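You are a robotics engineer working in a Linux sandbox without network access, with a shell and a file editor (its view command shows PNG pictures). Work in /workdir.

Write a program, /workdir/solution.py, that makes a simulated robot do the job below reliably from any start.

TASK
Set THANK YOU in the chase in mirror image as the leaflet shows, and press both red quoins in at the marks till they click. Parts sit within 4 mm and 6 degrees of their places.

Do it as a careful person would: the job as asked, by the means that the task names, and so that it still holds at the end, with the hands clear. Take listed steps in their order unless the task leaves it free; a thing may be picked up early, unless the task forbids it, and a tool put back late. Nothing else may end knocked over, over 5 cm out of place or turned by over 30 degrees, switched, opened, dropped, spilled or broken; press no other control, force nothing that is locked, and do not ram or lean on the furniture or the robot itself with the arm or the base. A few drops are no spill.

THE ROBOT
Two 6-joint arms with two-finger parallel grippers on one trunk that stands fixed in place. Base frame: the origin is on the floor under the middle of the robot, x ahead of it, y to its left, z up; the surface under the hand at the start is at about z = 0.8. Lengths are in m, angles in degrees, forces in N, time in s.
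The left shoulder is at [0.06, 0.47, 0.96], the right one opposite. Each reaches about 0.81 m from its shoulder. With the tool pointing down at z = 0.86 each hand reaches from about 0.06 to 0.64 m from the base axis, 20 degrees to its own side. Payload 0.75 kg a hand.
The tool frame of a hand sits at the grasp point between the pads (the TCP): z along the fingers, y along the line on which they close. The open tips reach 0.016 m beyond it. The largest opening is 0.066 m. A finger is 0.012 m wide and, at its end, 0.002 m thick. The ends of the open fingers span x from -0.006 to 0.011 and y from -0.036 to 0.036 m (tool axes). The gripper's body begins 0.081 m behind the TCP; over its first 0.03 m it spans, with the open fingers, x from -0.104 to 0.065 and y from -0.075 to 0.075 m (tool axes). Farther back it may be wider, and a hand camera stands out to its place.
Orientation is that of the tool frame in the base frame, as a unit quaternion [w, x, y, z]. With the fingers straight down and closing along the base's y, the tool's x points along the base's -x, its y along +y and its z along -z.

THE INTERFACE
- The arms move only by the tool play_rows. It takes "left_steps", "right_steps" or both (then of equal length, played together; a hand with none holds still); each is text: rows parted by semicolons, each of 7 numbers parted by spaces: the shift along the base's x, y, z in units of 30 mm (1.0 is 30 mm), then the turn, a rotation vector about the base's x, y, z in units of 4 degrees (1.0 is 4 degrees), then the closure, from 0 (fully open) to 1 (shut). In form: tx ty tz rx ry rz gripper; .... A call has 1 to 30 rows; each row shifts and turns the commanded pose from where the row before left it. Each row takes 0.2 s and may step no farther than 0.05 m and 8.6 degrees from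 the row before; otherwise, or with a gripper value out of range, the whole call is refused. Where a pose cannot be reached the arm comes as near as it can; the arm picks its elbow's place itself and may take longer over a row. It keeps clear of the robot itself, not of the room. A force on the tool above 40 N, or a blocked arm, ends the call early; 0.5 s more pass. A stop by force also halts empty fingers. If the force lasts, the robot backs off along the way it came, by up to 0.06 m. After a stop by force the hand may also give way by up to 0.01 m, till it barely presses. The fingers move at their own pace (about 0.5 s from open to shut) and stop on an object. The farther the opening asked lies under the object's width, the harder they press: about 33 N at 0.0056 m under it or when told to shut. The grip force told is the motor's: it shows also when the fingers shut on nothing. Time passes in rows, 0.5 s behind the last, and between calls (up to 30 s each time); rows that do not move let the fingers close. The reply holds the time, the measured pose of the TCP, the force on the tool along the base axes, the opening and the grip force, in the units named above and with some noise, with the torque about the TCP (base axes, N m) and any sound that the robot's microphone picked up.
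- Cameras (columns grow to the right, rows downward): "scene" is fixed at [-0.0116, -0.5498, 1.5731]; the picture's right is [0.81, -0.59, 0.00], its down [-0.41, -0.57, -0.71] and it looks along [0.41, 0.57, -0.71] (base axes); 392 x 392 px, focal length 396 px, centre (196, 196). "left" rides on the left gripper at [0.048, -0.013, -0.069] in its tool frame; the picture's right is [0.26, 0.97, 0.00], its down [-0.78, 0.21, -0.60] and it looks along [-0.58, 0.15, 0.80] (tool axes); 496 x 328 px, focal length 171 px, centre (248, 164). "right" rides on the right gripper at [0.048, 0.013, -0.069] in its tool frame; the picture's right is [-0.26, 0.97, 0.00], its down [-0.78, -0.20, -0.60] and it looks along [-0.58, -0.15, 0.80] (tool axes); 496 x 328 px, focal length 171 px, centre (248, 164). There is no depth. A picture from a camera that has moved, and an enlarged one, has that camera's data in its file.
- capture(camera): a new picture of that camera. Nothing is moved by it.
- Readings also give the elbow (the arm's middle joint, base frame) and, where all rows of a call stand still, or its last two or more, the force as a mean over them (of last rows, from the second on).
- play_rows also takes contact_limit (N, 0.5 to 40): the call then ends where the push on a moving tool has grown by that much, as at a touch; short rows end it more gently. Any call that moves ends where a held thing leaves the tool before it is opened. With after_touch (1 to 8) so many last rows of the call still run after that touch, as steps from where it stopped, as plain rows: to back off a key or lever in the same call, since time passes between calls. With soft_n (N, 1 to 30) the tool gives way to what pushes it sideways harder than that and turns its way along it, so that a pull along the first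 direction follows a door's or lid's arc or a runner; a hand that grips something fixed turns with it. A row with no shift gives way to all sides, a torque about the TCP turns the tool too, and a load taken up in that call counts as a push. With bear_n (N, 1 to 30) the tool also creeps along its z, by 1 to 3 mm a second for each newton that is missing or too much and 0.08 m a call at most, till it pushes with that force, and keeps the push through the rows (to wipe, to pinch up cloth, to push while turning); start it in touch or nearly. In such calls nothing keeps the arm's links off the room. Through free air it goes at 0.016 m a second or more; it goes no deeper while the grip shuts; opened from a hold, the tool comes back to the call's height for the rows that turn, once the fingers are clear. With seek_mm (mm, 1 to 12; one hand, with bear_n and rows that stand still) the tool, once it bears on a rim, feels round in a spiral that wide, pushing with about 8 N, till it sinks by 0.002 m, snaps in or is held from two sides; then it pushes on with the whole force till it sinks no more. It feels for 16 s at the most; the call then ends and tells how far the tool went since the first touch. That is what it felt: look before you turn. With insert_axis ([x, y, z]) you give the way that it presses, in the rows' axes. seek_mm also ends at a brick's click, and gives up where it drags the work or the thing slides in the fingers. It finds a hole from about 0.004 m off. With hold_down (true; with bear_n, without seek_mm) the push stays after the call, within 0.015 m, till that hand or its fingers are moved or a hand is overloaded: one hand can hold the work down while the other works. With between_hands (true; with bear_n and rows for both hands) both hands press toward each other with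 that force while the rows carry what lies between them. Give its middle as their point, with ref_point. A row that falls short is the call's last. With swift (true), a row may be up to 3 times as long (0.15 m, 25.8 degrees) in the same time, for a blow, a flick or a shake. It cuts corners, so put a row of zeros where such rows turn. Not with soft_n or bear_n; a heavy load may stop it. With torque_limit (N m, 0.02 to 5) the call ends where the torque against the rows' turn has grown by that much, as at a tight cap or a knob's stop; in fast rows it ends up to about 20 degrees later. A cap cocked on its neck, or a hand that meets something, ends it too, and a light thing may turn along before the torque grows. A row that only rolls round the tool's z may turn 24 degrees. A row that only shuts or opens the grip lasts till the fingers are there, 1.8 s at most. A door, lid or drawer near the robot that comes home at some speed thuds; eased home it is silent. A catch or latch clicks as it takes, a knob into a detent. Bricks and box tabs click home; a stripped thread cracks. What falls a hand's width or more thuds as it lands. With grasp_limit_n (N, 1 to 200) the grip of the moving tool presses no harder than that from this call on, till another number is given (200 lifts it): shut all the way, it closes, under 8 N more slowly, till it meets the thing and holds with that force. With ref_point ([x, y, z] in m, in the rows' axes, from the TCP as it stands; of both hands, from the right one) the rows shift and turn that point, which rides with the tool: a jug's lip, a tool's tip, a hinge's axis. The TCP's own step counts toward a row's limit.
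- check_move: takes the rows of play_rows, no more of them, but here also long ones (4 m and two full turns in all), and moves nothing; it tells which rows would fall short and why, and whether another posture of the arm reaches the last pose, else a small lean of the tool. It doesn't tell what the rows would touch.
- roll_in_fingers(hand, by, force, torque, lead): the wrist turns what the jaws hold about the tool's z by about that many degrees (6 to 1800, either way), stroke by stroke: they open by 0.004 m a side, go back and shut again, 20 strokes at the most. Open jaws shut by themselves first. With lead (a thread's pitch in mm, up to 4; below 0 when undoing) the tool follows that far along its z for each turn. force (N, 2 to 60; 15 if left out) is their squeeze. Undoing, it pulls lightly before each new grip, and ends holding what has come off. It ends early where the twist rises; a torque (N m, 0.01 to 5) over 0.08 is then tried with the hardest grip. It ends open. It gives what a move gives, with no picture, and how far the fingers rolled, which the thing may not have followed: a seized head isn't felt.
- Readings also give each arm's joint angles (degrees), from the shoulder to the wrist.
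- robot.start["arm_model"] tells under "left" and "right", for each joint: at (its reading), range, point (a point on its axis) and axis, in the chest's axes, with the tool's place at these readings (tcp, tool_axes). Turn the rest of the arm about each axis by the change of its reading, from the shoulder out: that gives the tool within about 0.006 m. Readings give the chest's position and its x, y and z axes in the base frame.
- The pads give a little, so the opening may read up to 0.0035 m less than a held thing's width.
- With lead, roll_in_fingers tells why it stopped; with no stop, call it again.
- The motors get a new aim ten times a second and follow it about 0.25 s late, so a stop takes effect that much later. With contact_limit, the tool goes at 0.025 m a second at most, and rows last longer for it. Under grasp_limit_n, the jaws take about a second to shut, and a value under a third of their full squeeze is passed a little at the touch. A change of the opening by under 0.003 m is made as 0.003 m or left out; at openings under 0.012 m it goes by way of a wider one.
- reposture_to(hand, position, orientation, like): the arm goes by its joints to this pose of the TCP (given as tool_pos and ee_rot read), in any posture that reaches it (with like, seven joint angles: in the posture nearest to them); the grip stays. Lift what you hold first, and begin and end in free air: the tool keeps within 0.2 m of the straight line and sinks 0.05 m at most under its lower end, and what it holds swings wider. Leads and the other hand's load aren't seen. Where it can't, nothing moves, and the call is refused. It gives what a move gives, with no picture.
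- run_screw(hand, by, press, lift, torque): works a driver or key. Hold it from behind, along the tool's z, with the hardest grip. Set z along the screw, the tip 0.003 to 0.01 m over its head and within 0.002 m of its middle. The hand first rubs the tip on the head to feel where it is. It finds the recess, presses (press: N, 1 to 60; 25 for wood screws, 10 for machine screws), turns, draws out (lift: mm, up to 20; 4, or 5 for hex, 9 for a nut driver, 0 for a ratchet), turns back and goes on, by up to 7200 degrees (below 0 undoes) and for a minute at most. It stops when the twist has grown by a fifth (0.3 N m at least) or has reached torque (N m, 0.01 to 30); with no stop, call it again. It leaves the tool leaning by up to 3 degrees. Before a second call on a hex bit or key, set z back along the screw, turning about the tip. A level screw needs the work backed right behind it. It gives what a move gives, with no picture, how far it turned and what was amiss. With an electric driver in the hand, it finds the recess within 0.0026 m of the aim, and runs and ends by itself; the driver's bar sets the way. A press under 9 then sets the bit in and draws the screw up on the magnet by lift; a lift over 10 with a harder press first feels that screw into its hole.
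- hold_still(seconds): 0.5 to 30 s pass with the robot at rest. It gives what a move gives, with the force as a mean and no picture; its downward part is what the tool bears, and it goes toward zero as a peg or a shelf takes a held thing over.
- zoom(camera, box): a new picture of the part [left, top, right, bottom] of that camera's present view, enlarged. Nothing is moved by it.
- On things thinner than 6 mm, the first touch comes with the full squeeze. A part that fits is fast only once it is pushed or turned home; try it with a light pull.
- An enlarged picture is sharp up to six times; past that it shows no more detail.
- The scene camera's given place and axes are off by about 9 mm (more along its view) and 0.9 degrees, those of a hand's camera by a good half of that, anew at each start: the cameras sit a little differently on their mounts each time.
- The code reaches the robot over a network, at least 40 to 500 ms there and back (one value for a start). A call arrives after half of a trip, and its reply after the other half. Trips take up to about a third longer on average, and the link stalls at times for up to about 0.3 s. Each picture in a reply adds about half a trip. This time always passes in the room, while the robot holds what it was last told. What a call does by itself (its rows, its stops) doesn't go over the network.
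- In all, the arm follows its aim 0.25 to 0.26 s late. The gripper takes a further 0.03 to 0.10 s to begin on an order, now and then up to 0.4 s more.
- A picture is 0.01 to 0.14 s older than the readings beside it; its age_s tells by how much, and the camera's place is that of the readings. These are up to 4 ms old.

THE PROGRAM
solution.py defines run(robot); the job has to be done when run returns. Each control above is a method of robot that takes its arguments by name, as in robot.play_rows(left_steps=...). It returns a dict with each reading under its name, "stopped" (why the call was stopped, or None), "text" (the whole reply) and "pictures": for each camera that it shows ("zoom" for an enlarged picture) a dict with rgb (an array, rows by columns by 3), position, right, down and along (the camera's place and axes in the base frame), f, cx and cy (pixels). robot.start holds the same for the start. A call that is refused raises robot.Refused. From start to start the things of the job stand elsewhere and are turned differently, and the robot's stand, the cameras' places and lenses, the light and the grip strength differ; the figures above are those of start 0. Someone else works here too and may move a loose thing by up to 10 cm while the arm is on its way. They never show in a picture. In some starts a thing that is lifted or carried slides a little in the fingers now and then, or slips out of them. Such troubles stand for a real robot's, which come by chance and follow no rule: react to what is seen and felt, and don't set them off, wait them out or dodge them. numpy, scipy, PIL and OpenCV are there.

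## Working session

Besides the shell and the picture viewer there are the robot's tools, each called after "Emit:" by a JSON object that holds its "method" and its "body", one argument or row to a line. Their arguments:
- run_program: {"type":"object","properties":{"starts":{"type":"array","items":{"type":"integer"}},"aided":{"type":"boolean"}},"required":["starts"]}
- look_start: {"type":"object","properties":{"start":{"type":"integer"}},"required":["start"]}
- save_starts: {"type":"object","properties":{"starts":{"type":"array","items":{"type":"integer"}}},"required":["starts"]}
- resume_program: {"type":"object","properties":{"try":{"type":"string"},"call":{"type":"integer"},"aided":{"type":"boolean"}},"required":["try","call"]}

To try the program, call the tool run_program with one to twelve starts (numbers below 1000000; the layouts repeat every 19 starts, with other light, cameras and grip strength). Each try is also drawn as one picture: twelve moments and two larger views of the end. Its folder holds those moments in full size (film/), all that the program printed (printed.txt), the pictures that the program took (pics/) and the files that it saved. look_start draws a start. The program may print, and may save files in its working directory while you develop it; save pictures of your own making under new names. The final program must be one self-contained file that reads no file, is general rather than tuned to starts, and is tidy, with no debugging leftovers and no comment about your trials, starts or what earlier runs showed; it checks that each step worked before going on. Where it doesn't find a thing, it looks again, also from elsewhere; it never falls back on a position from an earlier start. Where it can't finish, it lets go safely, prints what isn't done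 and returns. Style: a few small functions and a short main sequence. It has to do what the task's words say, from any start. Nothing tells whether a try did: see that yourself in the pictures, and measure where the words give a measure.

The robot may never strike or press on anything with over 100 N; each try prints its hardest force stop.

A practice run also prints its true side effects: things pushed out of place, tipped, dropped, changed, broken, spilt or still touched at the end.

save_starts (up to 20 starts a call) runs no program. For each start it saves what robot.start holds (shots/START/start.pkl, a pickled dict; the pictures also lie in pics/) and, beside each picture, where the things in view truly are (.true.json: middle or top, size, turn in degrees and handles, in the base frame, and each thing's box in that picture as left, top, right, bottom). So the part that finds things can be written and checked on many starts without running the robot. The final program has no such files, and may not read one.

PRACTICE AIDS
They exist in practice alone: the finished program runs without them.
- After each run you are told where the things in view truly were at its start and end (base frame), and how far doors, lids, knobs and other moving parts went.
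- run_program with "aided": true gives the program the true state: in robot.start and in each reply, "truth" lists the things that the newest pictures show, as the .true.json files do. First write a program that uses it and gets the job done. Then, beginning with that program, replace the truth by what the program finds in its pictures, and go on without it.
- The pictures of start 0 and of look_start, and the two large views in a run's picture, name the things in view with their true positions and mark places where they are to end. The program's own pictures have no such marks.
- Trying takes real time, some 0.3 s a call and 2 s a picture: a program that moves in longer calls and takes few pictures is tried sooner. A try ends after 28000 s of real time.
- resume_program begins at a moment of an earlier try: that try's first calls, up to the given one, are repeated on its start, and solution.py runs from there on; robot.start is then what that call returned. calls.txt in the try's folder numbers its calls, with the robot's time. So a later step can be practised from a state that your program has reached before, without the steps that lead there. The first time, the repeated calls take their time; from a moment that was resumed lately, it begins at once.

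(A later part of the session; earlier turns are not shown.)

Emit:
{"method": "run_program", "body": {
  "starts": [16],
  "aided": true
}}

```text
start 16: the program ran to its end; ended at 1 s after 6 calls; force stops 0; side effects: none; picture: runs/002_start16/film.png
truly, at the start (base frame, m): printing chase middle [0.439, 0.051, 0.809], turned -90.0 degrees; letter t block middle [0.452, 0.376, 0.82], turned 38.0 degrees; letter h block middle [0.41, 0.288, 0.82], turned 150.0 degrees; letter a block middle [0.588, 0.229, 0.812], turned 154.0 degrees; letter n block middle [0.404, 0.204, 0.817], turned 126.0 degrees; letter k block middle [0.455, 0.516, 0.82], turned -46.0 degrees; heart block middle [0.462, 0.451, 0.82], turned -36.0 degrees; letter y block middle [0.483, 0.222, 0.82], turned -40.0 degrees; letter o block middle [0.529, 0.39, 0.82], turned -34.0 degrees; letter u block middle [0.395, 0.529, 0.82], turned 82.0 degrees; heart block middle [0.391, 0.353, 0.82], turned 163.0 degrees; long side stick middle [0.5, -0.11, 0.817], turned -174.0 degrees; long side stick middle [0.484, -0.306, 0.817], turned 4.0 degrees; diamond border middle [0.475, -0.187, 0.82], turned 4.0 degrees; diamond border middle [0.49, -0.386, 0.82], turned 4.0 degrees; pale spacer stick middle [0.381, -0.161, 0.817], turned -90.0 degrees
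truly, at the end (base frame, m): printing chase middle [0.439, 0.051, 0.809], turned -90.0 degrees; letter t block middle [0.452, 0.376, 0.82], turned 38.0 degrees; letter h block middle [0.41, 0.288, 0.82], turned 150.0 degrees; letter a block middle [0.588, 0.229, 0.812], turned 154.0 degrees; letter n block middle [0.404, 0.204, 0.817], turned 126.0 degrees; letter k block middle [0.455, 0.516, 0.82], turned -46.0 degrees; heart block middle [0.462, 0.451, 0.82], turned -36.0 degrees; letter y block middle [0.483, 0.222, 0.82], turned -40.0 degrees; letter o block middle [0.529, 0.39, 0.82], turned -34.0 degrees; letter u block middle [0.395, 0.529, 0.82], turned 82.0 degrees; heart block middle [0.391, 0.353, 0.82], turned 163.0 degrees; long side stick middle [0.5, -0.11, 0.817], turned -174.0 degrees; long side stick middle [0.484, -0.306, 0.817], turned 4.0 degrees; diamond border middle [0.475, -0.187, 0.82], turned 4.0 degrees; diamond border middle [0.49, -0.386, 0.82], turned 4.0 degrees; pale spacer stick middle [0.381, -0.161, 0.817], turned -90.0 degrees
[0.8, 0.835]}, {'name': 'letter k block', 'centre': [0.455, 0.516, 0.82], 'size': [0.026, 0.034, 0.023], 'yaw': -46.0, 'tilt': 0, 'foot_top_z': [0.808, 0.831]}, {'name': 'heart block', 'centre': [0.462, 0.451, 0.82], 'size': [0.026, 0.034, 0.023], 'yaw': -36.0, 'tilt': 0, 'foot_top_z': [0.808, 0.831]}, {'name': 'letter y block', 'centre': [0.483, 0.222, 0.82], 'size': [0.027, 0.034, 0.023], 'yaw': -40.0, 'tilt': 0, 'foot_top_z': [0.808, 0.831]}, {'name': 'letter o block', 'centre': [0.529, 0.39, 0.82], 'size': [0.027, 0.034, 0.023], 'yaw': -34.0, 'tilt': 0, 'foot_top_z': [0.808, 0.831]}, {'name': 'letter u block', 'centre': [0.395, 0.529, 0.82], 'size': [0.026, 0.034, 0.023], 'yaw': 82.0, 'tilt': 0, 'foot_top_z':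 [0.808, 0.831]}, {'name': 'heart block', 'centre': [0.391, 0.353, 0.82], 'size': [0.026, 0.034, 0.023], 'yaw': 163.0, 'tilt': 0, 'foot_top_z': [0.808, 0.831]}, {'name': 'long side stick', 'centre': [0.5, -0.11, 0.817], 'size': [0.154, 0.013, 0.018], 'yaw': -174.0, 'tilt': 0, 'foot_top_z': [0.808, 0.826]}, {'name': 'long side stick', 'centre': [0.484, -0.306, 0.817], 'size': [0.154, 0.013, 0.018], 'yaw': 4.0, 'tilt': 0, 'foot_top_z': [0.808, 0.826]}, {'name': 'diamond border', 'centre': [0.475, -0.187, 0.82], 'size': [0.132, 0.013, 0.023], 'yaw': 4.0, 'tilt': 0, 'foot_top_z': [0.808, 0.831]}, {'name': 'diamond border', 'centre': [0.49, -0.386, 0.82], 'size': [0.132, 0.013, 0.023], 'yaw': 4.0, 'tilt': 0, 'foot_top_z': [0.808, 0.831]}, {'name': 'pale spacer stick', 'centre': [0.381, -0.161, 0.817], 'size': [0.132, 0.01, 0.018], 'yaw': -90.0, 'tilt': 0, 'foot_top_z': [0.808, 0.826]}]
{'position': (3,), 'right': (3,), 'down': (3,), 'along': (3,), 'f': 761.5, 'cx': 7.8, 'cy': 207.8, 'age_s': 0.079, 'rgb': (392, 392, 3)}
{'position': (3,), 'right': (3,), 'down': (3,), 'along': (3,), 'f': 1791.8, 'cx': -133.7, 'cy': 465.8, 'age_s': 0.07, 'rgb': (392, 392, 3)}
{'position': (3,), 'right': (3,), 'down': (3,), 'along': (3,), 'f': 1791.8, 'cx': -433.5, 'cy': 396.6, 'age_s': 0.05, 'rgb': (392, 392, 3)}
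{'position': (3,), 'right': (3,), 'down': (3,), 'along': (3,), 'f': 1791.8, 'cx': -87.6, 'cy': 212.1, 'age_s': 0.04, 'rgb': (392, 392, 3)}
{'position': (3,), 'right': (3,), 'down': (3,), 'along': (3,), 'f': 1791.8, 'cx': -433.5, 'cy': 119.9, 'age_s': 0.097, 'rgb': (392, 392, 3)}
{'position': (3,), 'right': (3,), 'down': (3,), 'along': (3,), 'f': 1791.8, 'cx': -295.2, 'cy': -18.4, 'age_s': 0.078, 'rgb': (392, 392, 3)}
4.61 times; it has an f, cx and cy of its own
```

```bash
cd /workdir; ls -R runs/002_start16 | head -60; cat runs/002_start16/calls.txt; python3 -c "
from PIL import Image
import glob
fs=sorted(glob.glob('runs/002_start16/pics/*zoom*.png'))
print(fs)
W=Image.new('RGB',(600*3,600*2))
for i,f in enumerate(fs):
    W.paste(Image.open(f).resize((600,600),Image.LANCZOS),((i%3)*600,(i//3)*600))
W.save('tmp/a.png')
"
```

```text
runs/002_start16:
calls.txt
film
film.png
pics
printed.txt
solution.py

runs/002_start16/film:
00_0s.png
01_0s.png
02_0s.png
03_0s.png
04_0s.png
05_0s.png
06_1s.png
07_1s.png
08_1s.png
09_1s.png
10_1s.png
11_1s.png

runs/002_start16/pics:
000_left.json
000_left.png
000_right.json
000_right.png
000_scene.json
000_scene.png
001_zoom.json
001_zoom.png
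002_zoom.json
002_zoom.png
003_zoom.json
003_zoom.png
004_zoom.json
004_zoom.png
005_zoom.json
005_zoom.png
006_zoom.json
006_zoom.png
1 0.1 s zoom
2 0.3 s zoom
3 0.5 s zoom
4 0.7 s zoom
5 0.8 s zoom
6 1.0 s zoom
['runs/002_start16/pics/001_zoom.png', 'runs/002_start16/pics/002_zoom.png', 'runs/002_start16/pics/003_zoom.png', 'runs/002_start16/pics/004_zoom.png', 'runs/002_start16/pics/005_zoom.png', 'runs/002_start16/pics/006_zoom.png']
```

View /workdir/tmp/a.png

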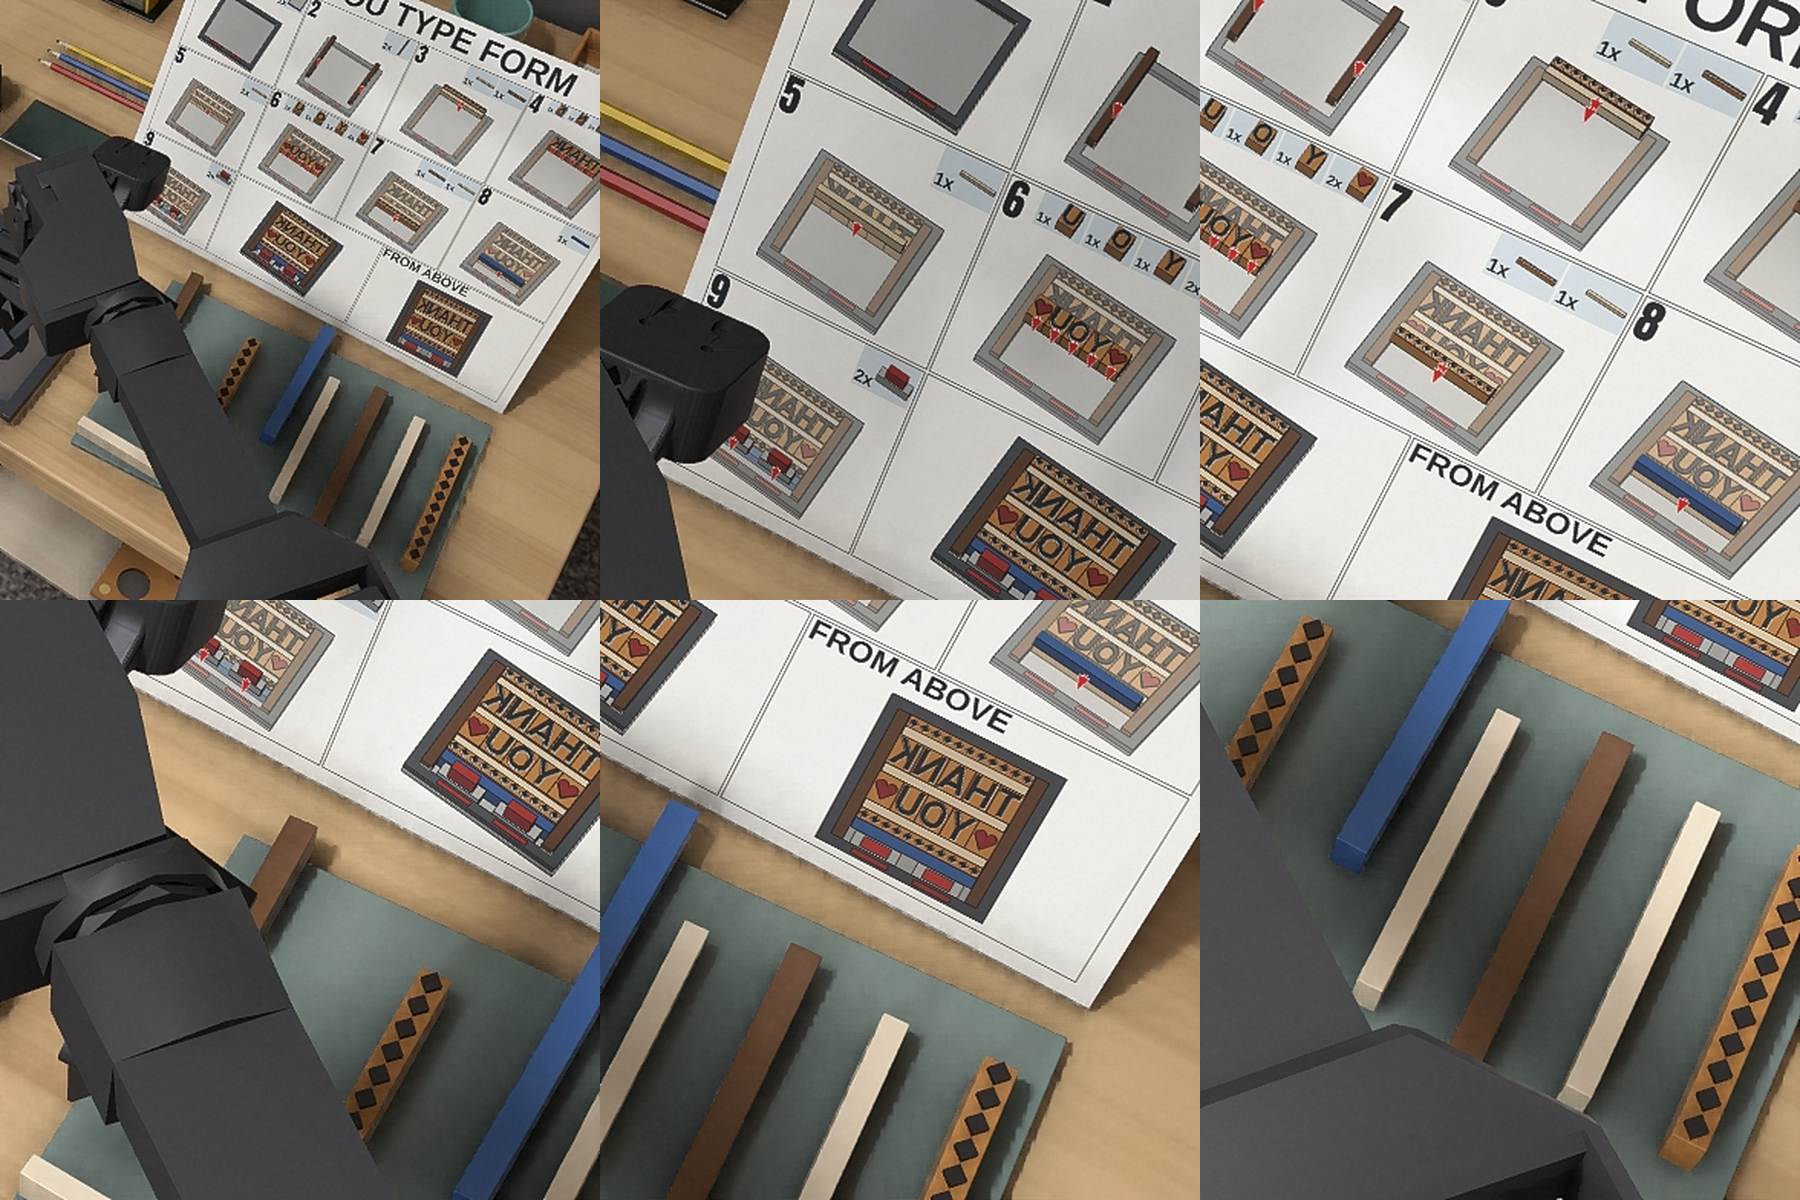

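View /workdir/runs/002_start16/film.png

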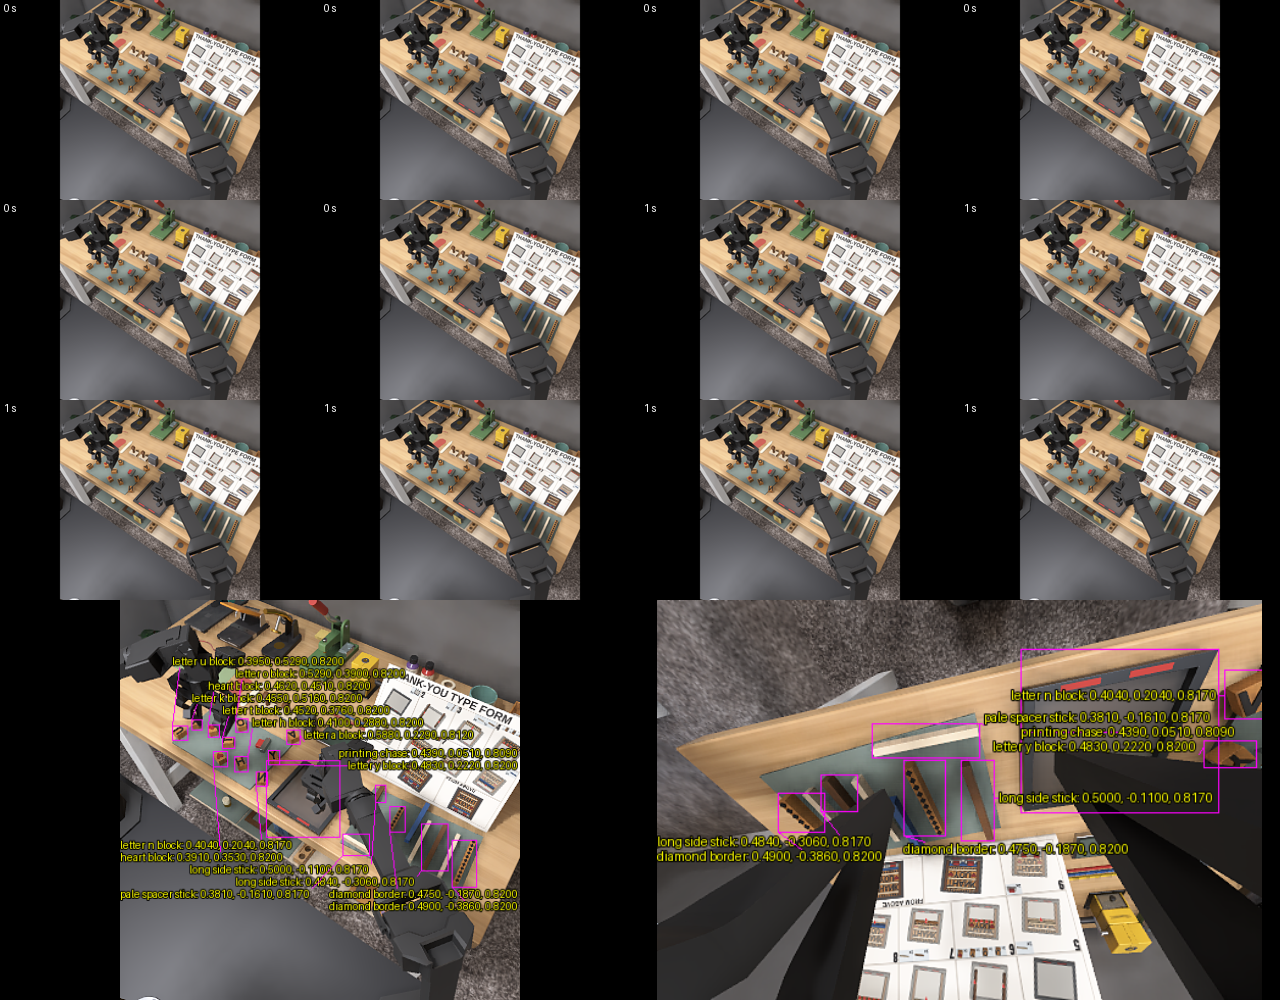

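```bash
cd /workdir; python3 -c "
import pickle,json,numpy as np
for s in range(19):
    d=pickle.load(open(f'shots/{s}/start.pkl','rb'))
    m=d['arm_model']
    T={}
    for c in ['scene','left','right']:
        for t in json.load(open(f'shots/{s}/pics/000_{c}.true.json'))['things']:
            T[(t['name'],tuple(t['centre']))]=t
    ch=[t for t in T.values() if t['name']=='printing chase'][0]
    L=np.array(m['left']['point'][1])+d['chest position'];R=np.array(m['right']['point'][1])+d['chest position']
    c=np.array(ch['centre'])
    bl=[np.linalg.norm((np.array(t['centre'])-L)[:2]) for t in T.values() if 'block' in t['name']]
    st=[np.linalg.norm((np.array(t['centre'])-R)[:2]) for t in T.values() if 'stick' in t['name'] or 'border' in t['name']]
    print(s,L,R,ch['centre'],ch['yaw'],'dL %.3f dR %.3f'%(np.linalg.norm((c-L)[:2]),np.linalg.norm((c-R)[:2])),'blocks %.2f %.2f'%(min(bl),max(bl)),'sticks %.2f %.2f'%(min(st),max(st)),len(T),d['left_tool_pos'],d['right_tool_pos'],d['pictures']['scene']['position'],d['pictures']['left']['f'],d['pictures']['right']['f'])
"
```

```text
0 [0.06 0.47 0.96] [ 0.06 -0.47  0.96] [0.43, 0.12, 0.809] -90.0 dL 0.509 dR 0.696 blocks 0.25 0.49 sticks 0.34 0.54 16 [0.3452, 0.2361, 1.0863] [0.3486, -0.0505, 1.0095] [-0.0116 -0.5498  1.5731] 171.1 171.1
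1 [0.0598 0.47   0.9601] [ 0.0598 -0.47    0.9601] [0.507, 0.004, 0.809] -87.0 dL 0.646 dR 0.652 blocks 0.40 0.65 sticks 0.41 0.58 16 [0.3223, 0.1441, 1.0337] [0.2592, -0.1271, 1.1018] [ 0.0621 -0.9836  1.6949] 171.1 171.1
2 [0.0601 0.4701 0.96  ] [ 0.0601 -0.4699  0.96  ] [0.411, 0.066, 0.809] -90.0 dL 0.535 dR 0.641 blocks 0.30 0.49 sticks 0.36 0.51 16 [0.3408, 0.2417, 1.0676] [0.2769, -0.0816, 1.0815] [-0.3933  0.9664  2.2429] 171.1 171.1
3 [0.0601 0.47   0.96  ] [ 0.0601 -0.47    0.96  ] [0.388, 0.067, 0.809] -91.0 dL 0.520 dR 0.629 blocks 0.25 0.44 sticks 0.32 0.48 16 [0.3009, 0.1858, 1.0861] [0.2871, -0.027, 1.0744] [-0.5035 -0.805   2.1459] 171.1 171.1
4 [0.0599 0.47   0.96  ] [ 0.0599 -0.47    0.96  ] [0.543, 0.021, 0.809] -179.0 dL 0.660 dR 0.689 blocks 0.44 0.71 sticks 0.47 0.62 16 [0.3559, 0.2192, 1.0375] [0.3364, -0.1049, 1.0112] [ 0.1228 -0.4356  1.7857] 171.1 171.1
5 [0.06   0.47   0.9601] [ 0.06   -0.47    0.9601] [0.417, 0.099, 0.809] -89.0 dL 0.515 dR 0.672 blocks 0.24 0.44 sticks 0.37 0.56 16 [0.3794, 0.3393, 1.0771] [0.3522, -0.0148, 1.0098] [-0.1278 -0.7583  1.757 ] 171.1 171.1
6 [0.0599 0.4699 0.9601] [ 0.0599 -0.4701  0.9601] [0.475, 0.171, 0.809] 89.0 dL 0.512 dR 0.764 blocks 0.36 0.54 sticks 0.49 0.63 16 [0.3603, 0.3645, 1.1371] [0.3498, -0.045, 1.0102] [-0.1904 -0.417   1.9908] 171.1 171.1
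7 [0.0599 0.4701 0.9601] [ 0.0599 -0.4699  0.9601] [0.534, 0.01, 0.809] -89.0 dL 0.661 dR 0.675 blocks 0.39 0.65 sticks 0.47 0.63 16 [0.3703, 0.1909, 1.0114] [0.2726, -0.0945, 1.0649] [ 0.0563 -0.8696  1.8338] 171.1 171.1
8 [0.0599 0.4701 0.9601] [ 0.0599 -0.4699  0.9601] [0.458, 0.015, 0.809] 174.0 dL 0.605 dR 0.627 blocks 0.37 0.60 sticks 0.35 0.54 16 [0.3259, 0.1357, 1.0117] [0.2764, -0.0818, 1.0689] [ 0.0981 -0.7718  1.4535] 171.1 171.1
9 [0.0599 0.4701 0.96  ] [ 0.0599 -0.4699  0.96  ] [0.401, 0.016, 0.809] -94.0 dL 0.568 dR 0.594 blocks 0.25 0.47 sticks 0.38 0.49 16 [0.3148, 0.1604, 1.0831] [0.3249, -0.1365, 1.011] [ 0.0379 -0.8122  1.9509] 171.1 171.1
10 [0.0599 0.4699 0.9599] [ 0.0599 -0.4701  0.9599] [0.406, 0.025, 0.809] -89.0 dL 0.564 dR 0.604 blocks 0.27 0.52 sticks 0.37 0.49 16 [0.2702, 0.1016, 1.0589] [0.2655, -0.114, 1.07] [-0.1291 -0.8912  1.7895] 171.1 171.1
11 [0.0598 0.4701 0.9599] [ 0.0598 -0.4699  0.9599] [0.489, 0.119, 0.809] -89.0 dL 0.555 dR 0.729 blocks 0.37 0.59 sticks 0.47 0.64 16 [0.2596, 0.1278, 1.0862] [0.2835, -0.0538, 1.0426] [ 0.2678 -0.604   1.6603] 171.1 171.1
12 [0.0602 0.4701 0.9598] [ 0.0602 -0.4699  0.9598] [0.546, 0.015, 0.809] -92.0 dL 0.666 dR 0.686 blocks 0.39 0.62 sticks 0.40 0.57 16 [0.323, 0.144, 1.0587] [0.34, -0.0921, 1.0102] [ 0.2223 -0.5254  1.7521] 171.1 171.1
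13 [0.0601 0.47   0.9599] [ 0.0601 -0.47    0.9599] [0.525, 0.025, 0.809] -94.0 dL 0.644 dR 0.679 blocks 0.36 0.60 sticks 0.46 0.55 16 [0.3232, 0.143, 1.0619] [0.3361, -0.1067, 1.0106] [-0.4611  1.095   1.9665] 171.1 171.1
14 [0.06   0.4699 0.9601] [ 0.06   -0.4701  0.9601] [0.506, 0.035, 0.809] -91.0 dL 0.623 dR 0.674 blocks 0.36 0.59 sticks 0.49 0.62 16 [0.3007, 0.1868, 1.1187] [0.3407, -0.0898, 1.0103] [-0.0537 -0.8467  1.9081] 171.1 171.1
15 [0.0601 0.4698 0.96  ] [ 0.0601 -0.4702  0.96  ] [0.427, -0.039, 0.809] -96.0 dL 0.627 dR 0.566 blocks 0.29 0.58 sticks 0.37 0.46 16 [0.2781, 0.0778, 1.0462] [0.3672, -0.1979, 1.0116] [-0.6392 -1.0924  1.8368] 171.1 171.1
16 [0.06   0.4698 0.96  ] [ 0.06   -0.4702  0.96  ] [0.439, 0.051, 0.809] -90.0 dL 0.565 dR 0.644 blocks 0.34 0.58 sticks 0.44 0.57 16 [0.2963, 0.1928, 1.1329] [0.3337, -0.1116, 1.0104] [-0.0419 -0.3326  1.7468] 171.1 171.1
17 [0.0601 0.47   0.96  ] [ 0.0601 -0.47    0.96  ] [0.564, 0.025, 0.809] -90.0 dL 0.672 dR 0.706 blocks 0.40 0.63 sticks 0.44 0.62 16 [0.3705, 0.1918, 1.0112] [0.3228, -0.1419, 1.0106] [ 0.2779 -0.6288  1.6694] 171.1 171.1
18 [0.0601 0.47   0.9599] [ 0.0601 -0.47    0.9599] [0.364, -0.045, 0.809] -95.0 dL 0.598 dR 0.522 blocks 0.24 0.57 sticks 0.32 0.42 16 [0.2772, 0.0812, 1.0799] [0.3029, -0.1827, 1.0969] [-0.4342 -0.9054  1.6515] 171.1 171.1
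```

```bash
cd /workdir; cat > solution.py <<'E'
import numpy as np, time
from scipy.spatial.transform import Rotation as Rot
def pose(r,h):
    q=r[h+'_ee_rot']; return np.array(r[h+'_tool_pos']), Rot.from_quat([q[1],q[2],q[3],q[0]])
def go(robot,r,h,p,R,g=0,**kw):
    p0,R0=pose(r,h)
    d=np.array(p)-p0; w=(R*R0.inv()).as_rotvec(degrees=True)
    n=int(max(np.linalg.norm(d)/0.03,np.linalg.norm(w)/8,1))+1
    row=' '.join('%.4f'%v for v in [*(d/n/0.03),*(w/n/4),g])
    r=robot.play_rows(**{h+'_steps':';'.join([row]*n)},**kw)
    print('aim',p,'got',r[h+'_tool_pos'],np.round((pose(r,h)[1]*R.inv()).as_rotvec(degrees=True),2),r['stopped'],list(r.get('pictures',{})))
    return r
DOWN=Rot.from_quat([0,1,0,0])
def run(robot):
    r=robot.start
    r=go(robot,r,'right',[0.33,-0.25,1.0],DOWN)
    print(r['text']); print(r.keys())
    r=go(robot,r,'left',[0.44,0.05,0.90],DOWN)
    print(r['text'])
    for i in range(3):
        r=robot.play_rows(left_steps='0 0 0 0 0 0 0'); print(r['left_tool_pos'],r['left_ee_rot'])
    robot.capture(camera='left')
    robot.zoom(camera='left',box=[124,0,372,164])
    r=go(robot,r,'left',[0.55,0.30,0.92],DOWN)
    robot.capture(camera='left')
    robot.zoom(camera='left',box=[124,0,372,164])
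    r=go(robot,r,'right',[0.50,-0.20,1.02],Rot.from_euler('y',-20,degrees=True)*DOWN)
    r=robot.capture(camera='right')
    print(r['text'],r.keys())
    robot.zoom(camera='right',box=[124,80,372,244])
    print(robot.check_move(left_steps='10 0 0 0 0 0 0'))
E
```

```text
(no output)
```

Emit:
{"method": "run_program", "body": {
  "starts": [16]
}}

```text
start 16: the program ran to its end; ended at 13 s after 14 calls; force stops 0; side effects: none; picture: runs/003_start16/film.png
truly, at the start (base frame, m): printing chase middle [0.439, 0.051, 0.809], turned -90.0 degrees; letter t block middle [0.452, 0.376, 0.82], turned 38.0 degrees; letter h block middle [0.41, 0.288, 0.82], turned 150.0 degrees; letter a block middle [0.588, 0.229, 0.812], turned 154.0 degrees; letter n block middle [0.404, 0.204, 0.817], turned 126.0 degrees; letter k block middle [0.455, 0.516, 0.82], turned -46.0 degrees; heart block middle [0.462, 0.451, 0.82], turned -36.0 degrees; letter y block middle [0.483, 0.222, 0.82], turned -40.0 degrees; letter o block middle [0.529, 0.39, 0.82], turned -34.0 degrees; letter u block middle [0.395, 0.529, 0.82], turned 82.0 degrees; heart block middle [0.391, 0.353, 0.82], turned 163.0 degrees; long side stick middle [0.5, -0.11, 0.817], turned -174.0 degrees; long side stick middle [0.484, -0.306, 0.817], turned 4.0 degrees; diamond border middle [0.475, -0.187, 0.82], turned 4.0 degrees; diamond border middle [0.49, -0.386, 0.82], turned 4.0 degrees; pale spacer stick middle [0.381, -0.161, 0.817], turned -90.0 degrees
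truly, at the end (base frame, m): printing chase middle [0.439, 0.051, 0.809], turned -90.0 degrees; letter t block middle [0.452, 0.376, 0.82], turned 38.0 degrees; letter h block middle [0.41, 0.288, 0.82], turned 150.0 degrees; letter a block middle [0.588, 0.229, 0.812], turned 154.0 degrees; letter n block middle [0.404, 0.204, 0.817], turned 126.0 degrees; letter k block middle [0.455, 0.516, 0.82], turned -46.0 degrees; heart block middle [0.462, 0.451, 0.82], turned -36.0 degrees; letter y block middle [0.483, 0.222, 0.82], turned -40.0 degrees; letter o block middle [0.529, 0.39, 0.82], turned -34.0 degrees; letter u block middle [0.395, 0.529, 0.82], turned 82.0 degrees; heart block middle [0.391, 0.353, 0.82], turned 163.0 degrees; long side stick middle [0.5, -0.11, 0.817], turned -174.0 degrees; long side stick middle [0.484, -0.306, 0.817], turned 4.0 degrees; diamond border middle [0.475, -0.187, 0.82], turned 4.0 degrees; diamond border middle [0.49, -0.386, 0.82], turned 4.0 degrees; pale spacer stick middle [0.381, -0.161, 0.817], turned -90.0 degrees
5, 3.4, 0.0, 71.8, 0.1, 105.7, 49.3]
left_elbow: [0.11, 0.4111, 1.2562]
right_tool_pos: [0.3298, -0.2488, 0.9995]
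right_ee_rot: [-0.004, 0.001, 1.0, -0.001]
right_wrist_force: [7.8, 5.7, 1.7]
right_ft_torque: [-0.19, 0.16, -0.01]
right_width: 0.0659
right_grip_force: 0.0
right_joint angles: [39.1, -0.5, 0.0, 102.3, 0.3, 78.7, 39.1]
right_elbow: [0.104, -0.434, 1.2609]
right joints allow a turn about the tool's z of: [130.0, -210.0]
chest position: [0.0, -0.0002, 0.96]
chest axes: [[1.0, 0.0, 0.0], [0.0, 1.0, 0.0], [0.0, 0.0, 1.0]]
dict_keys(['stopped', 'text', 'time_s', 'left_tool_pos', 'left_ee_rot', 'left_wrist_force', 'left_ft_torque', 'left_width', 'left_grip_force', 'left_joint angles', 'left_elbow', 'right_tool_pos', 'right_ee_rot', 'right_wrist_force', 'right_ft_torque', 'right_width', 'right_grip_force', 'right_joint angles', 'right_elbow', "right joints allow a turn about the tool's z of", 'chest position', 'chest axes', 'pictures'])
aim [0.44, 0.05, 0.9] got [0.4351, 0.0516, 0.8965] [ 0.    0.   -0.23] None []
time_s: 4.4
left_tool_pos: [0.4351, 0.0516, 0.8965]
left_ee_rot: [0.0, 0.002, 1.0, 0.0]
left_wrist_force: [-10.5, 10.3, -2.2]
left_ft_torque: [-0.23, -0.13, -0.01]
left_width: 0.0659
left_grip_force: 0.1
left_joint angles: [48.1, 48.0, 0.0, 45.8, 0.0, 86.3, 47.8]
left_elbow: [0.2361, 0.274, 1.1159]
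right_tool_pos: [0.3291, -0.2496, 0.9989]
right_ee_rot: [-0.005, 0.001, 1.0, -0.001]
right_wrist_force: [6.8, 5.6, 1.5]
right_ft_torque: [-0.18, 0.11, -0.03]
right_width: 0.0659
right_grip_force: 0.1
right_joint angles: [39.1, -0.6, 0.0, 102.6, 0.3, 78.6, 39.1]
right_elbow: [0.104, -0.4349, 1.2611]
left joints allow a turn about the tool's z of: [220.0, -120.0]
chest position: [0.0, -0.0002, 0.96]
chest axes: [[1.0, 0.0, 0.0], [0.0, 1.0, 0.0], [0.0, 0.0, 1.0]]
[0.4357, 0.0513, 0.8966] [0.0, 0.002, 1.0, 0.0]
[0.4357, 0.0513, 0.8966] [0.0, 0.002, 1.0, 0.0]
[0.4358, 0.0512, 0.8966] [0.0, 0.002, 1.0, 0.0]
aim [0.55, 0.3, 0.92] got [0.5486, 0.3008, 0.9068] [0.34 1.72 0.46] None []
aim [0.5, -0.2, 1.02] got [0.4997, -0.1999, 1.02] [0.37 0.08 0.53] None []
taken dict_keys(['stopped', 'text', 'taken', 'pictures'])
{'stopped': None, 'text': 'left hand would fall short: row 1 (row 1: the arm is stretched; short by 0.234 m and 0.0 degrees; no clear posture reaches the last pose from here)', 'left hand would fall short': 'row 1 (row 1: the arm is stretched; short by 0.234 m and 0.0 degrees; no clear posture reaches the last pose from here)', 'pictures': {}}
```

```bash
cd /workdir; cat > mont.py <<'E'
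import sys,glob
from PIL import Image, ImageDraw
def mont(fs,out='tmp/a.png',cols=2,scale=1.6):
    ims=[Image.open(f).convert('RGB') for f in fs]
    ims=[i.resize((int(i.width*scale),int(i.height*scale)),Image.LANCZOS) for i in ims]
    w=max(i.width for i in ims);h=max(i.height for i in ims)
    rows=(len(ims)+cols-1)//cols
    W=Image.new('RGB',(w*cols,h*rows))
    for k,(i,f) in enumerate(zip(ims,fs)):
        ImageDraw.Draw(i).text((3,3),f.split('/')[-1],fill=(255,255,0))
        W.paste(i,((k%cols)*w,(k//cols)*h))
    W.save(out)
if __name__=='__main__':
    mont(sys.argv[3:],cols=int(sys.argv[1]),scale=float(sys.argv[2]))
E
head -c 1500 runs/003_start16/printed.txt; cat runs/003_start16/calls.txt; ls runs/003_start16/pics;  python3 mont.py 2 1.8 $(ls runs/003_start16/pics/*.png | grep -v 000_)
```

```text
aim [0.33, -0.25, 1.0] got [0.3298, -0.2488, 0.9995] [-0.11  0.46 -0.11] None []
time_s: 1.6
left_tool_pos: [0.2963, 0.1928, 1.1329]
left_ee_rot: [-0.005, 0.001, 1.0, 0.005]
left_wrist_force: [1.0, -0.4, 0.2]
left_ft_torque: [0.05, -0.04, 0.03]
left_width: 0.0659
left_grip_force: 0.0
left_joint angles: [49.5, 3.4, 0.0, 71.8, 0.1, 105.7, 49.3]
left_elbow: [0.11, 0.4111, 1.2562]
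right_tool_pos: [0.3298, -0.2488, 0.9995]
right_ee_rot: [-0.004, 0.001, 1.0, -0.001]
right_wrist_force: [7.8, 5.7, 1.7]
right_ft_torque: [-0.19, 0.16, -0.01]
right_width: 0.0659
right_grip_force: 0.0
right_joint angles: [39.1, -0.5, 0.0, 102.3, 0.3, 78.7, 39.1]
right_elbow: [0.104, -0.434, 1.2609]
right joints allow a turn about the tool's z of: [130.0, -210.0]
chest position: [0.0, -0.0002, 0.96]
chest axes: [[1.0, 0.0, 0.0], [0.0, 1.0, 0.0], [0.0, 0.0, 1.0]]
dict_keys(['stopped', 'text', 'time_s', 'left_tool_pos', 'left_ee_rot', 'left_wrist_force', 'left_ft_torque', 'left_width', 'left_grip_force', 'left_joint angles', 'left_elbow', 'right_tool_pos', 'right_ee_rot', 'right_wrist_force', 'right_ft_torque', 'right_width', 'right_grip_force', 'right_joint angles', 'right_elbow', "right joints allow a turn about the tool's z of", 'chest position', 'chest axes', 'pictures'])
aim [0.44, 0.05, 0.9] got [0.4351, 0.0516, 0.8965] [ 0.    0.   -0.23] None []
time_s: 4.4
left_tool_pos: [0.4351, 0.0516, 0.8965]
left_ee_rot: [0.0, 0.002, 1.0, 0.0]
left_wrist_force: [-10.5, 10.3, -2.2]
left_ft_torque: [-0.23, -0.13,1 1.6 s play_rows
2 4.4 s play_rows
3 5.3 s play_rows
4 6.1 s play_rows
5 6.9 s play_rows
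6 7.1 s capture
7 7.2 s zoom
8 9.9 s play_rows
9 10.1 s capture
10 10.2 s zoom
11 12.2 s play_rows
12 12.3 s capture
13 12.5 s zoom
14 12.7 s check_move
000_left.json
000_left.png
000_right.json
000_right.png
000_scene.json
000_scene.png
007_left.json
007_left.png
008_zoom.json
008_zoom.png
010_left.json
010_left.png
011_zoom.json
011_zoom.png
014_right.json
014_right.png
015_zoom.json
015_zoom.png
```

View /workdir/tmp/a.png

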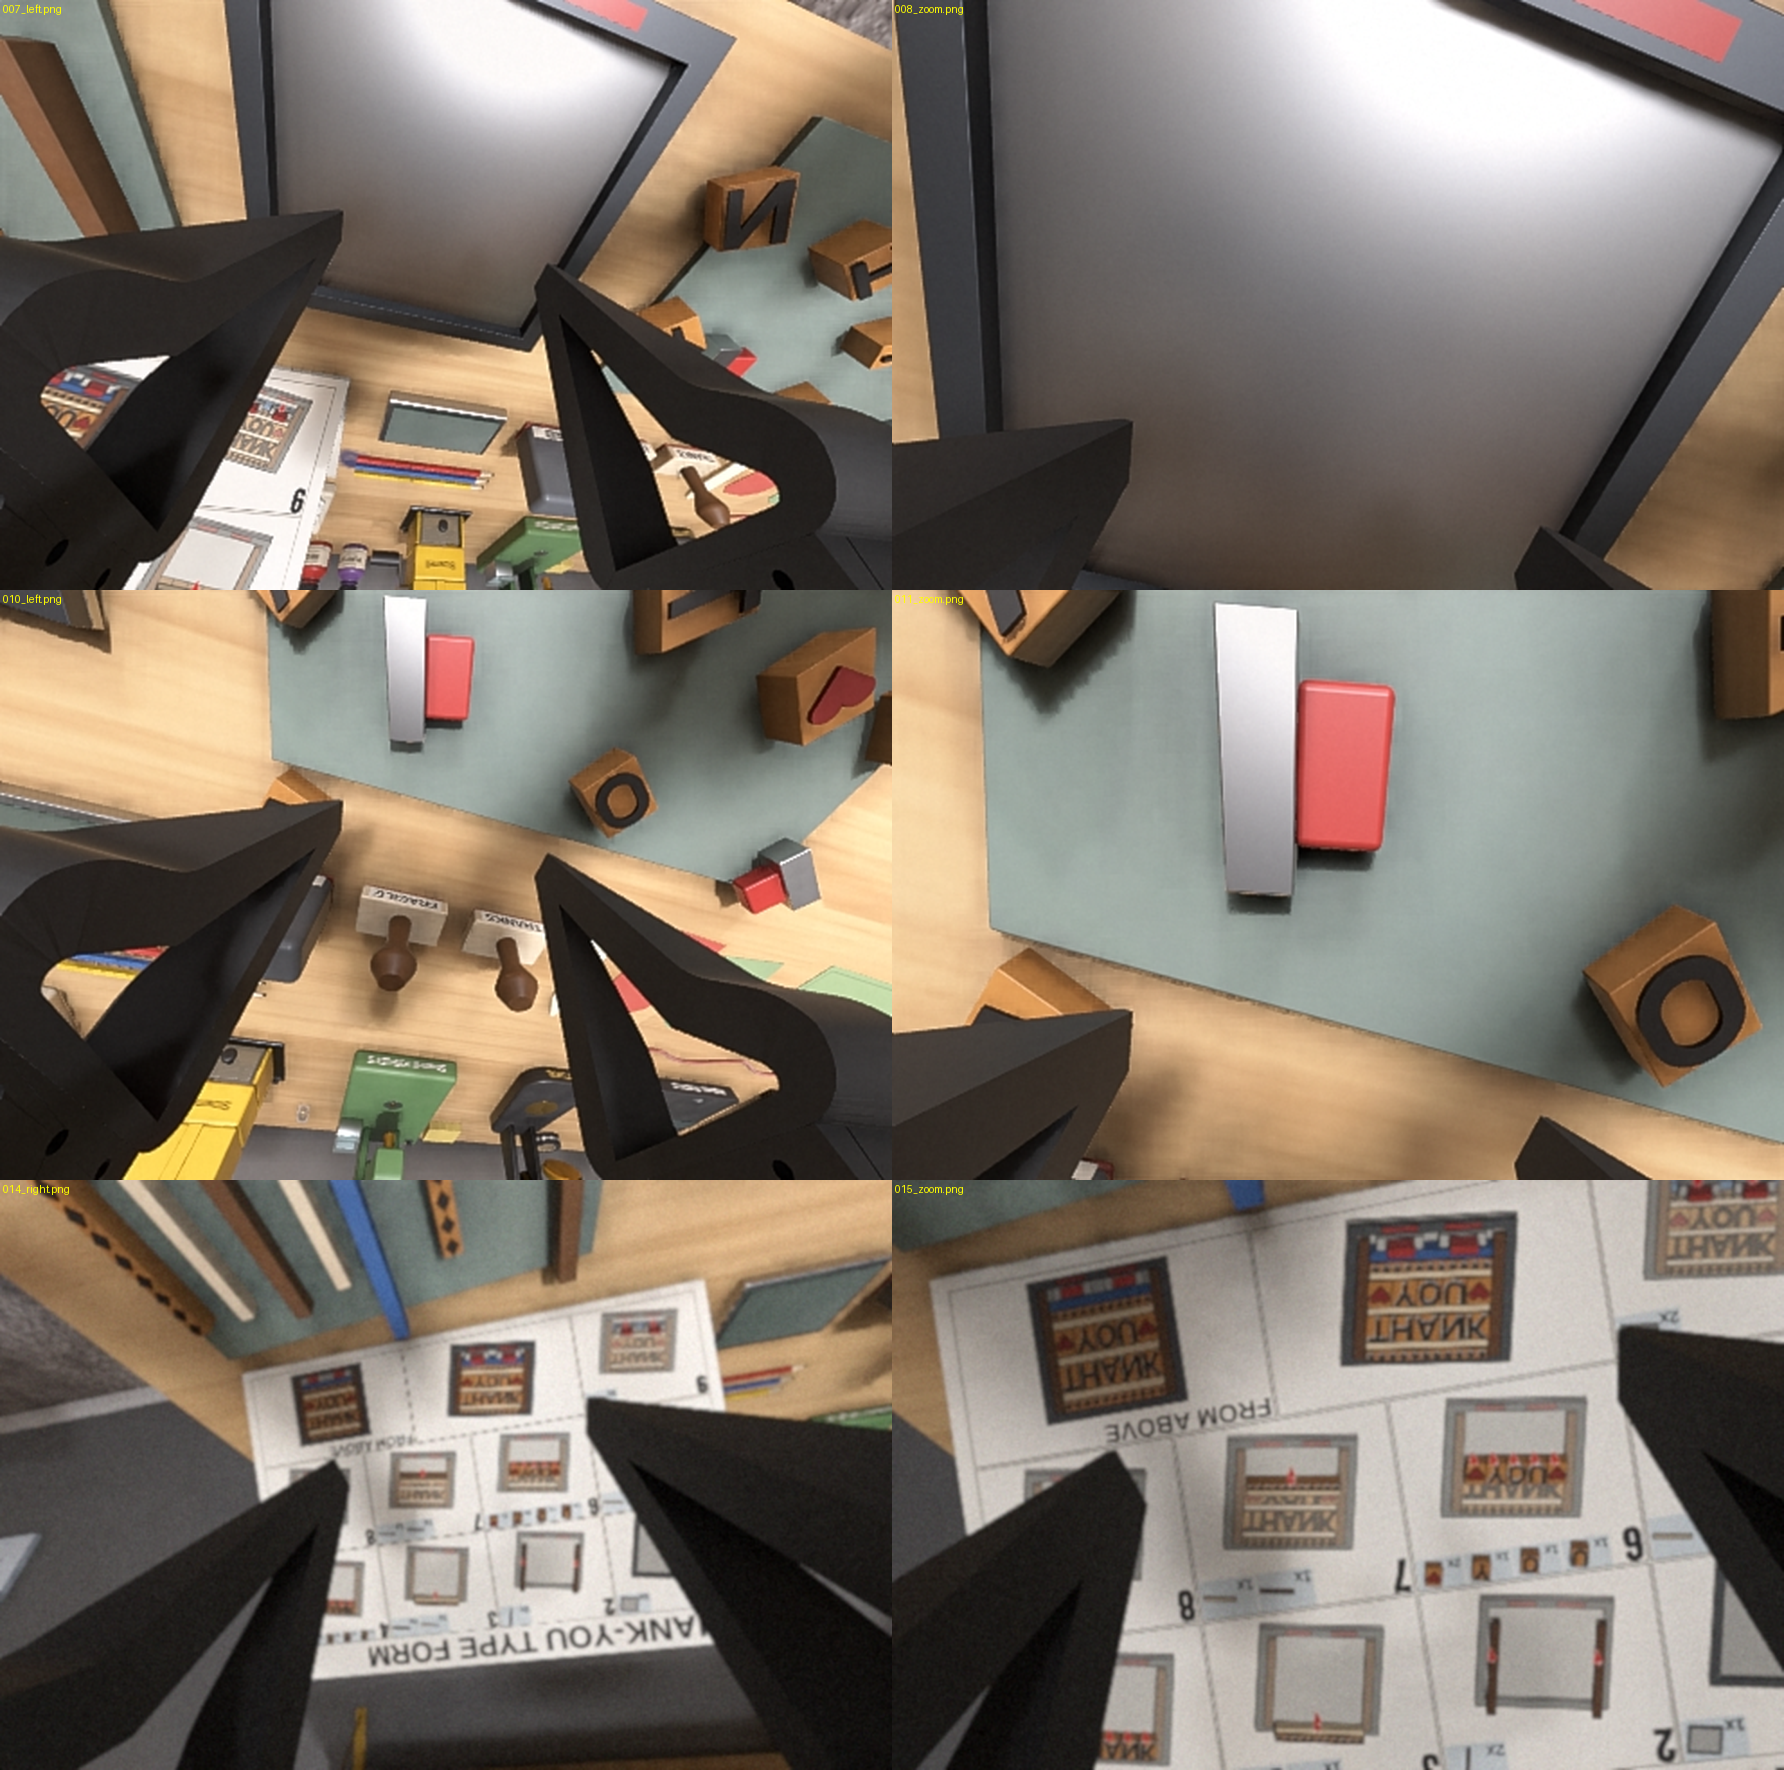

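```bash
mkdir -p /workdir/dev; cd /workdir; cat > dev/kin.py <<'E'
import numpy as np
from scipy.spatial.transform import Rotation as Rot
def rx(a): c,s=np.cos(a),np.sin(a); return np.array([[1,0,0],[0,c,-s],[0,s,c]])
def ry(a): c,s=np.cos(a),np.sin(a); return np.array([[c,0,s],[0,1,0],[-s,0,c]])
def rz(a): c,s=np.cos(a),np.sin(a); return np.array([[c,-s,0],[s,c,0],[0,0,1]])
def T(R=np.eye(3),p=(0,0,0)):
    M=np.eye(4);M[:3,:3]=R;M[:3,3]=p;return M
SH={'left':np.array([.06,.47,.96]),'right':np.array([.06,-.47,.96])}
def fk(q,h):
    # q: azimuth, shoulder, elbow, forearm roll, wrist, roll (right-handed, radians)
    R=rz(q[0])@ry(q[1]); p=SH[h]+R@[.06,0,.3]
    R=R@ry(q[2]); p=p+R@[0,0,.3]
    R=R@rz(q[3])@ry(q[4])@rz(q[5])
    return T(R,p+R@[0,0,.2])
def ik(M,h):
    w=M[:3,3]-M[:3,:3]@[0,0,.2]-SH[h]
    az=np.arctan2(w[1],w[0]); r=np.hypot(w[0],w[1]); d=np.hypot(r,w[2])
    a=np.hypot(.06,.3);b=.3;o=np.arctan2(.06,.3)
    e=np.arccos(np.clip((d*d-a*a-b*b)/(2*a*b),-1,1))
    s=np.arctan2(r,w[2])-np.arctan2(b*np.sin(e),a+b*np.cos(e))-o
    W=(rz(az)@ry(s+e+o)).T@M[:3,:3]
    return np.array([az,s,e+o,np.arctan2(W[1,2],W[0,2]),np.arccos(np.clip(W[2,2],-1,1)),np.arctan2(W[2,1],-W[2,0])])
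def pose(r,h):
    q=r[h+'_ee_rot']; return T(Rot.from_quat([q[1],q[2],q[3],q[0]]).as_matrix(),r[h+'_tool_pos'])
if __name__=='__main__':
    import pickle
    for s in (0,5,9):
        d=pickle.load(open(f'shots/{s}/start.pkl','rb'))
        for h in SH:
            print(h,np.round(np.degrees(ik(pose(d,h),h)),2),d['arm_model'][h]['at'])
E
python3 dev/kin.py
cat > mk.sh <<'E'
#!/bin/bash
# concatenate dev files into solution.py
cd /workdir; for f in "$@"; do sed '/^if __name__/,$d' dev/$f.py | grep -v '#DEVIMPORT'; done > solution.py
E
chmod +x mk.sh
cat > dev/e1.py <<'E'
import time,pickle
DOWN=np.diag([-1.,1,-1])
class Arm:
    def __init__(s,robot,h): s.robot=robot;s.h=h;s.r=robot.start;s.cmd=pose(s.r,h);s.log=[]
    def go(s,M,g=0,step=.03,tag='',**kw):
        d=M[:3,3]-s.cmd[:3,3]; w=Rot.from_matrix(M[:3,:3]@s.cmd[:3,:3].T).as_rotvec(degrees=True)
        n=int(max(np.linalg.norm(d)/step,np.linalg.norm(w)/8))+1
        row=' '.join('%.5f'%v for v in [*(d/n/0.03),*(w/n/4),g])
        s.r=s.robot.play_rows(**{s.h+'_steps':';'.join([row]*n)},**kw); s.cmd=M.copy()
        P=pose(s.r,s.h)
        print(tag,'t',s.r['time_s'],'cmd',np.round(M[:3,3]*1000,1),'err',np.round((P[:3,3]-M[:3,3])*1000,1),'dq',np.round(np.degrees(ik(P,s.h)-ik(M,s.h)),2),'F',s.r[s.h+'_wrist_force'],s.r['stopped'])
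def run(robot):
    np.set_printoptions(suppress=True,linewidth=200)
    t=time.time()
    R=Arm(robot,'right');R.go(T(DOWN,[.33,-.3,1.0]))
    A=Arm(robot,'left')
    p=np.array([.42,.12,.9])
    A.go(T(DOWN,p)); A.go(T(DOWN,p),tag='hold')
    for ax in (0,1,2):
        for sg in (1,-1):
            for i in range(6):
                p[ax]+=sg*.001; A.go(T(DOWN,p),tag='ax%d %d'%(ax,sg))
    for d in ([.02,0,0],[-.02,0,0],[0,.02,0],[0,-.02,0],[0,0,.02],[0,0,-.02],[0,0,.1],[0,0,-.1],[0,0,0]):
        p+=d; A.go(T(DOWN,p),tag=str(d))
    print(time.time()-t)
E
./mk.sh kin e1
```

```text
left [-3.940e+01  2.510e+00  8.190e+01  8.000e-02  9.639e+01 -3.928e+01] [39.38, 2.68, 0.0, 81.76, -0.02, 96.47, 39.23]
right [ 5.549e+01  3.323e+01  5.075e+01 -5.000e-02  9.709e+01  5.526e+01] [55.49, 33.37, 0.0, 50.63, -0.03, 97.11, 55.19]
left [-2.229e+01 -2.250e+00  8.940e+01  6.000e-02  9.362e+01 -2.217e+01] [22.28, -2.13, 0.0, 89.29, -0.08, 93.72, 22.13]
right [ 57.26  45.2   29.15   0.11 106.54  57.07] [57.27, 45.48, 0.0, 28.75, 0.13, 106.73, 57.06]
left [-50.54   9.02  74.05  -0.    97.82 -50.32] [50.54, 9.19, 0.0, 73.88, 0.01, 97.92, 50.3]
right [51.5  13.8  81.18  0.09 85.83 51.38] [51.48, 13.94, 0.0, 81.05, 0.14, 85.91, 51.28]
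```

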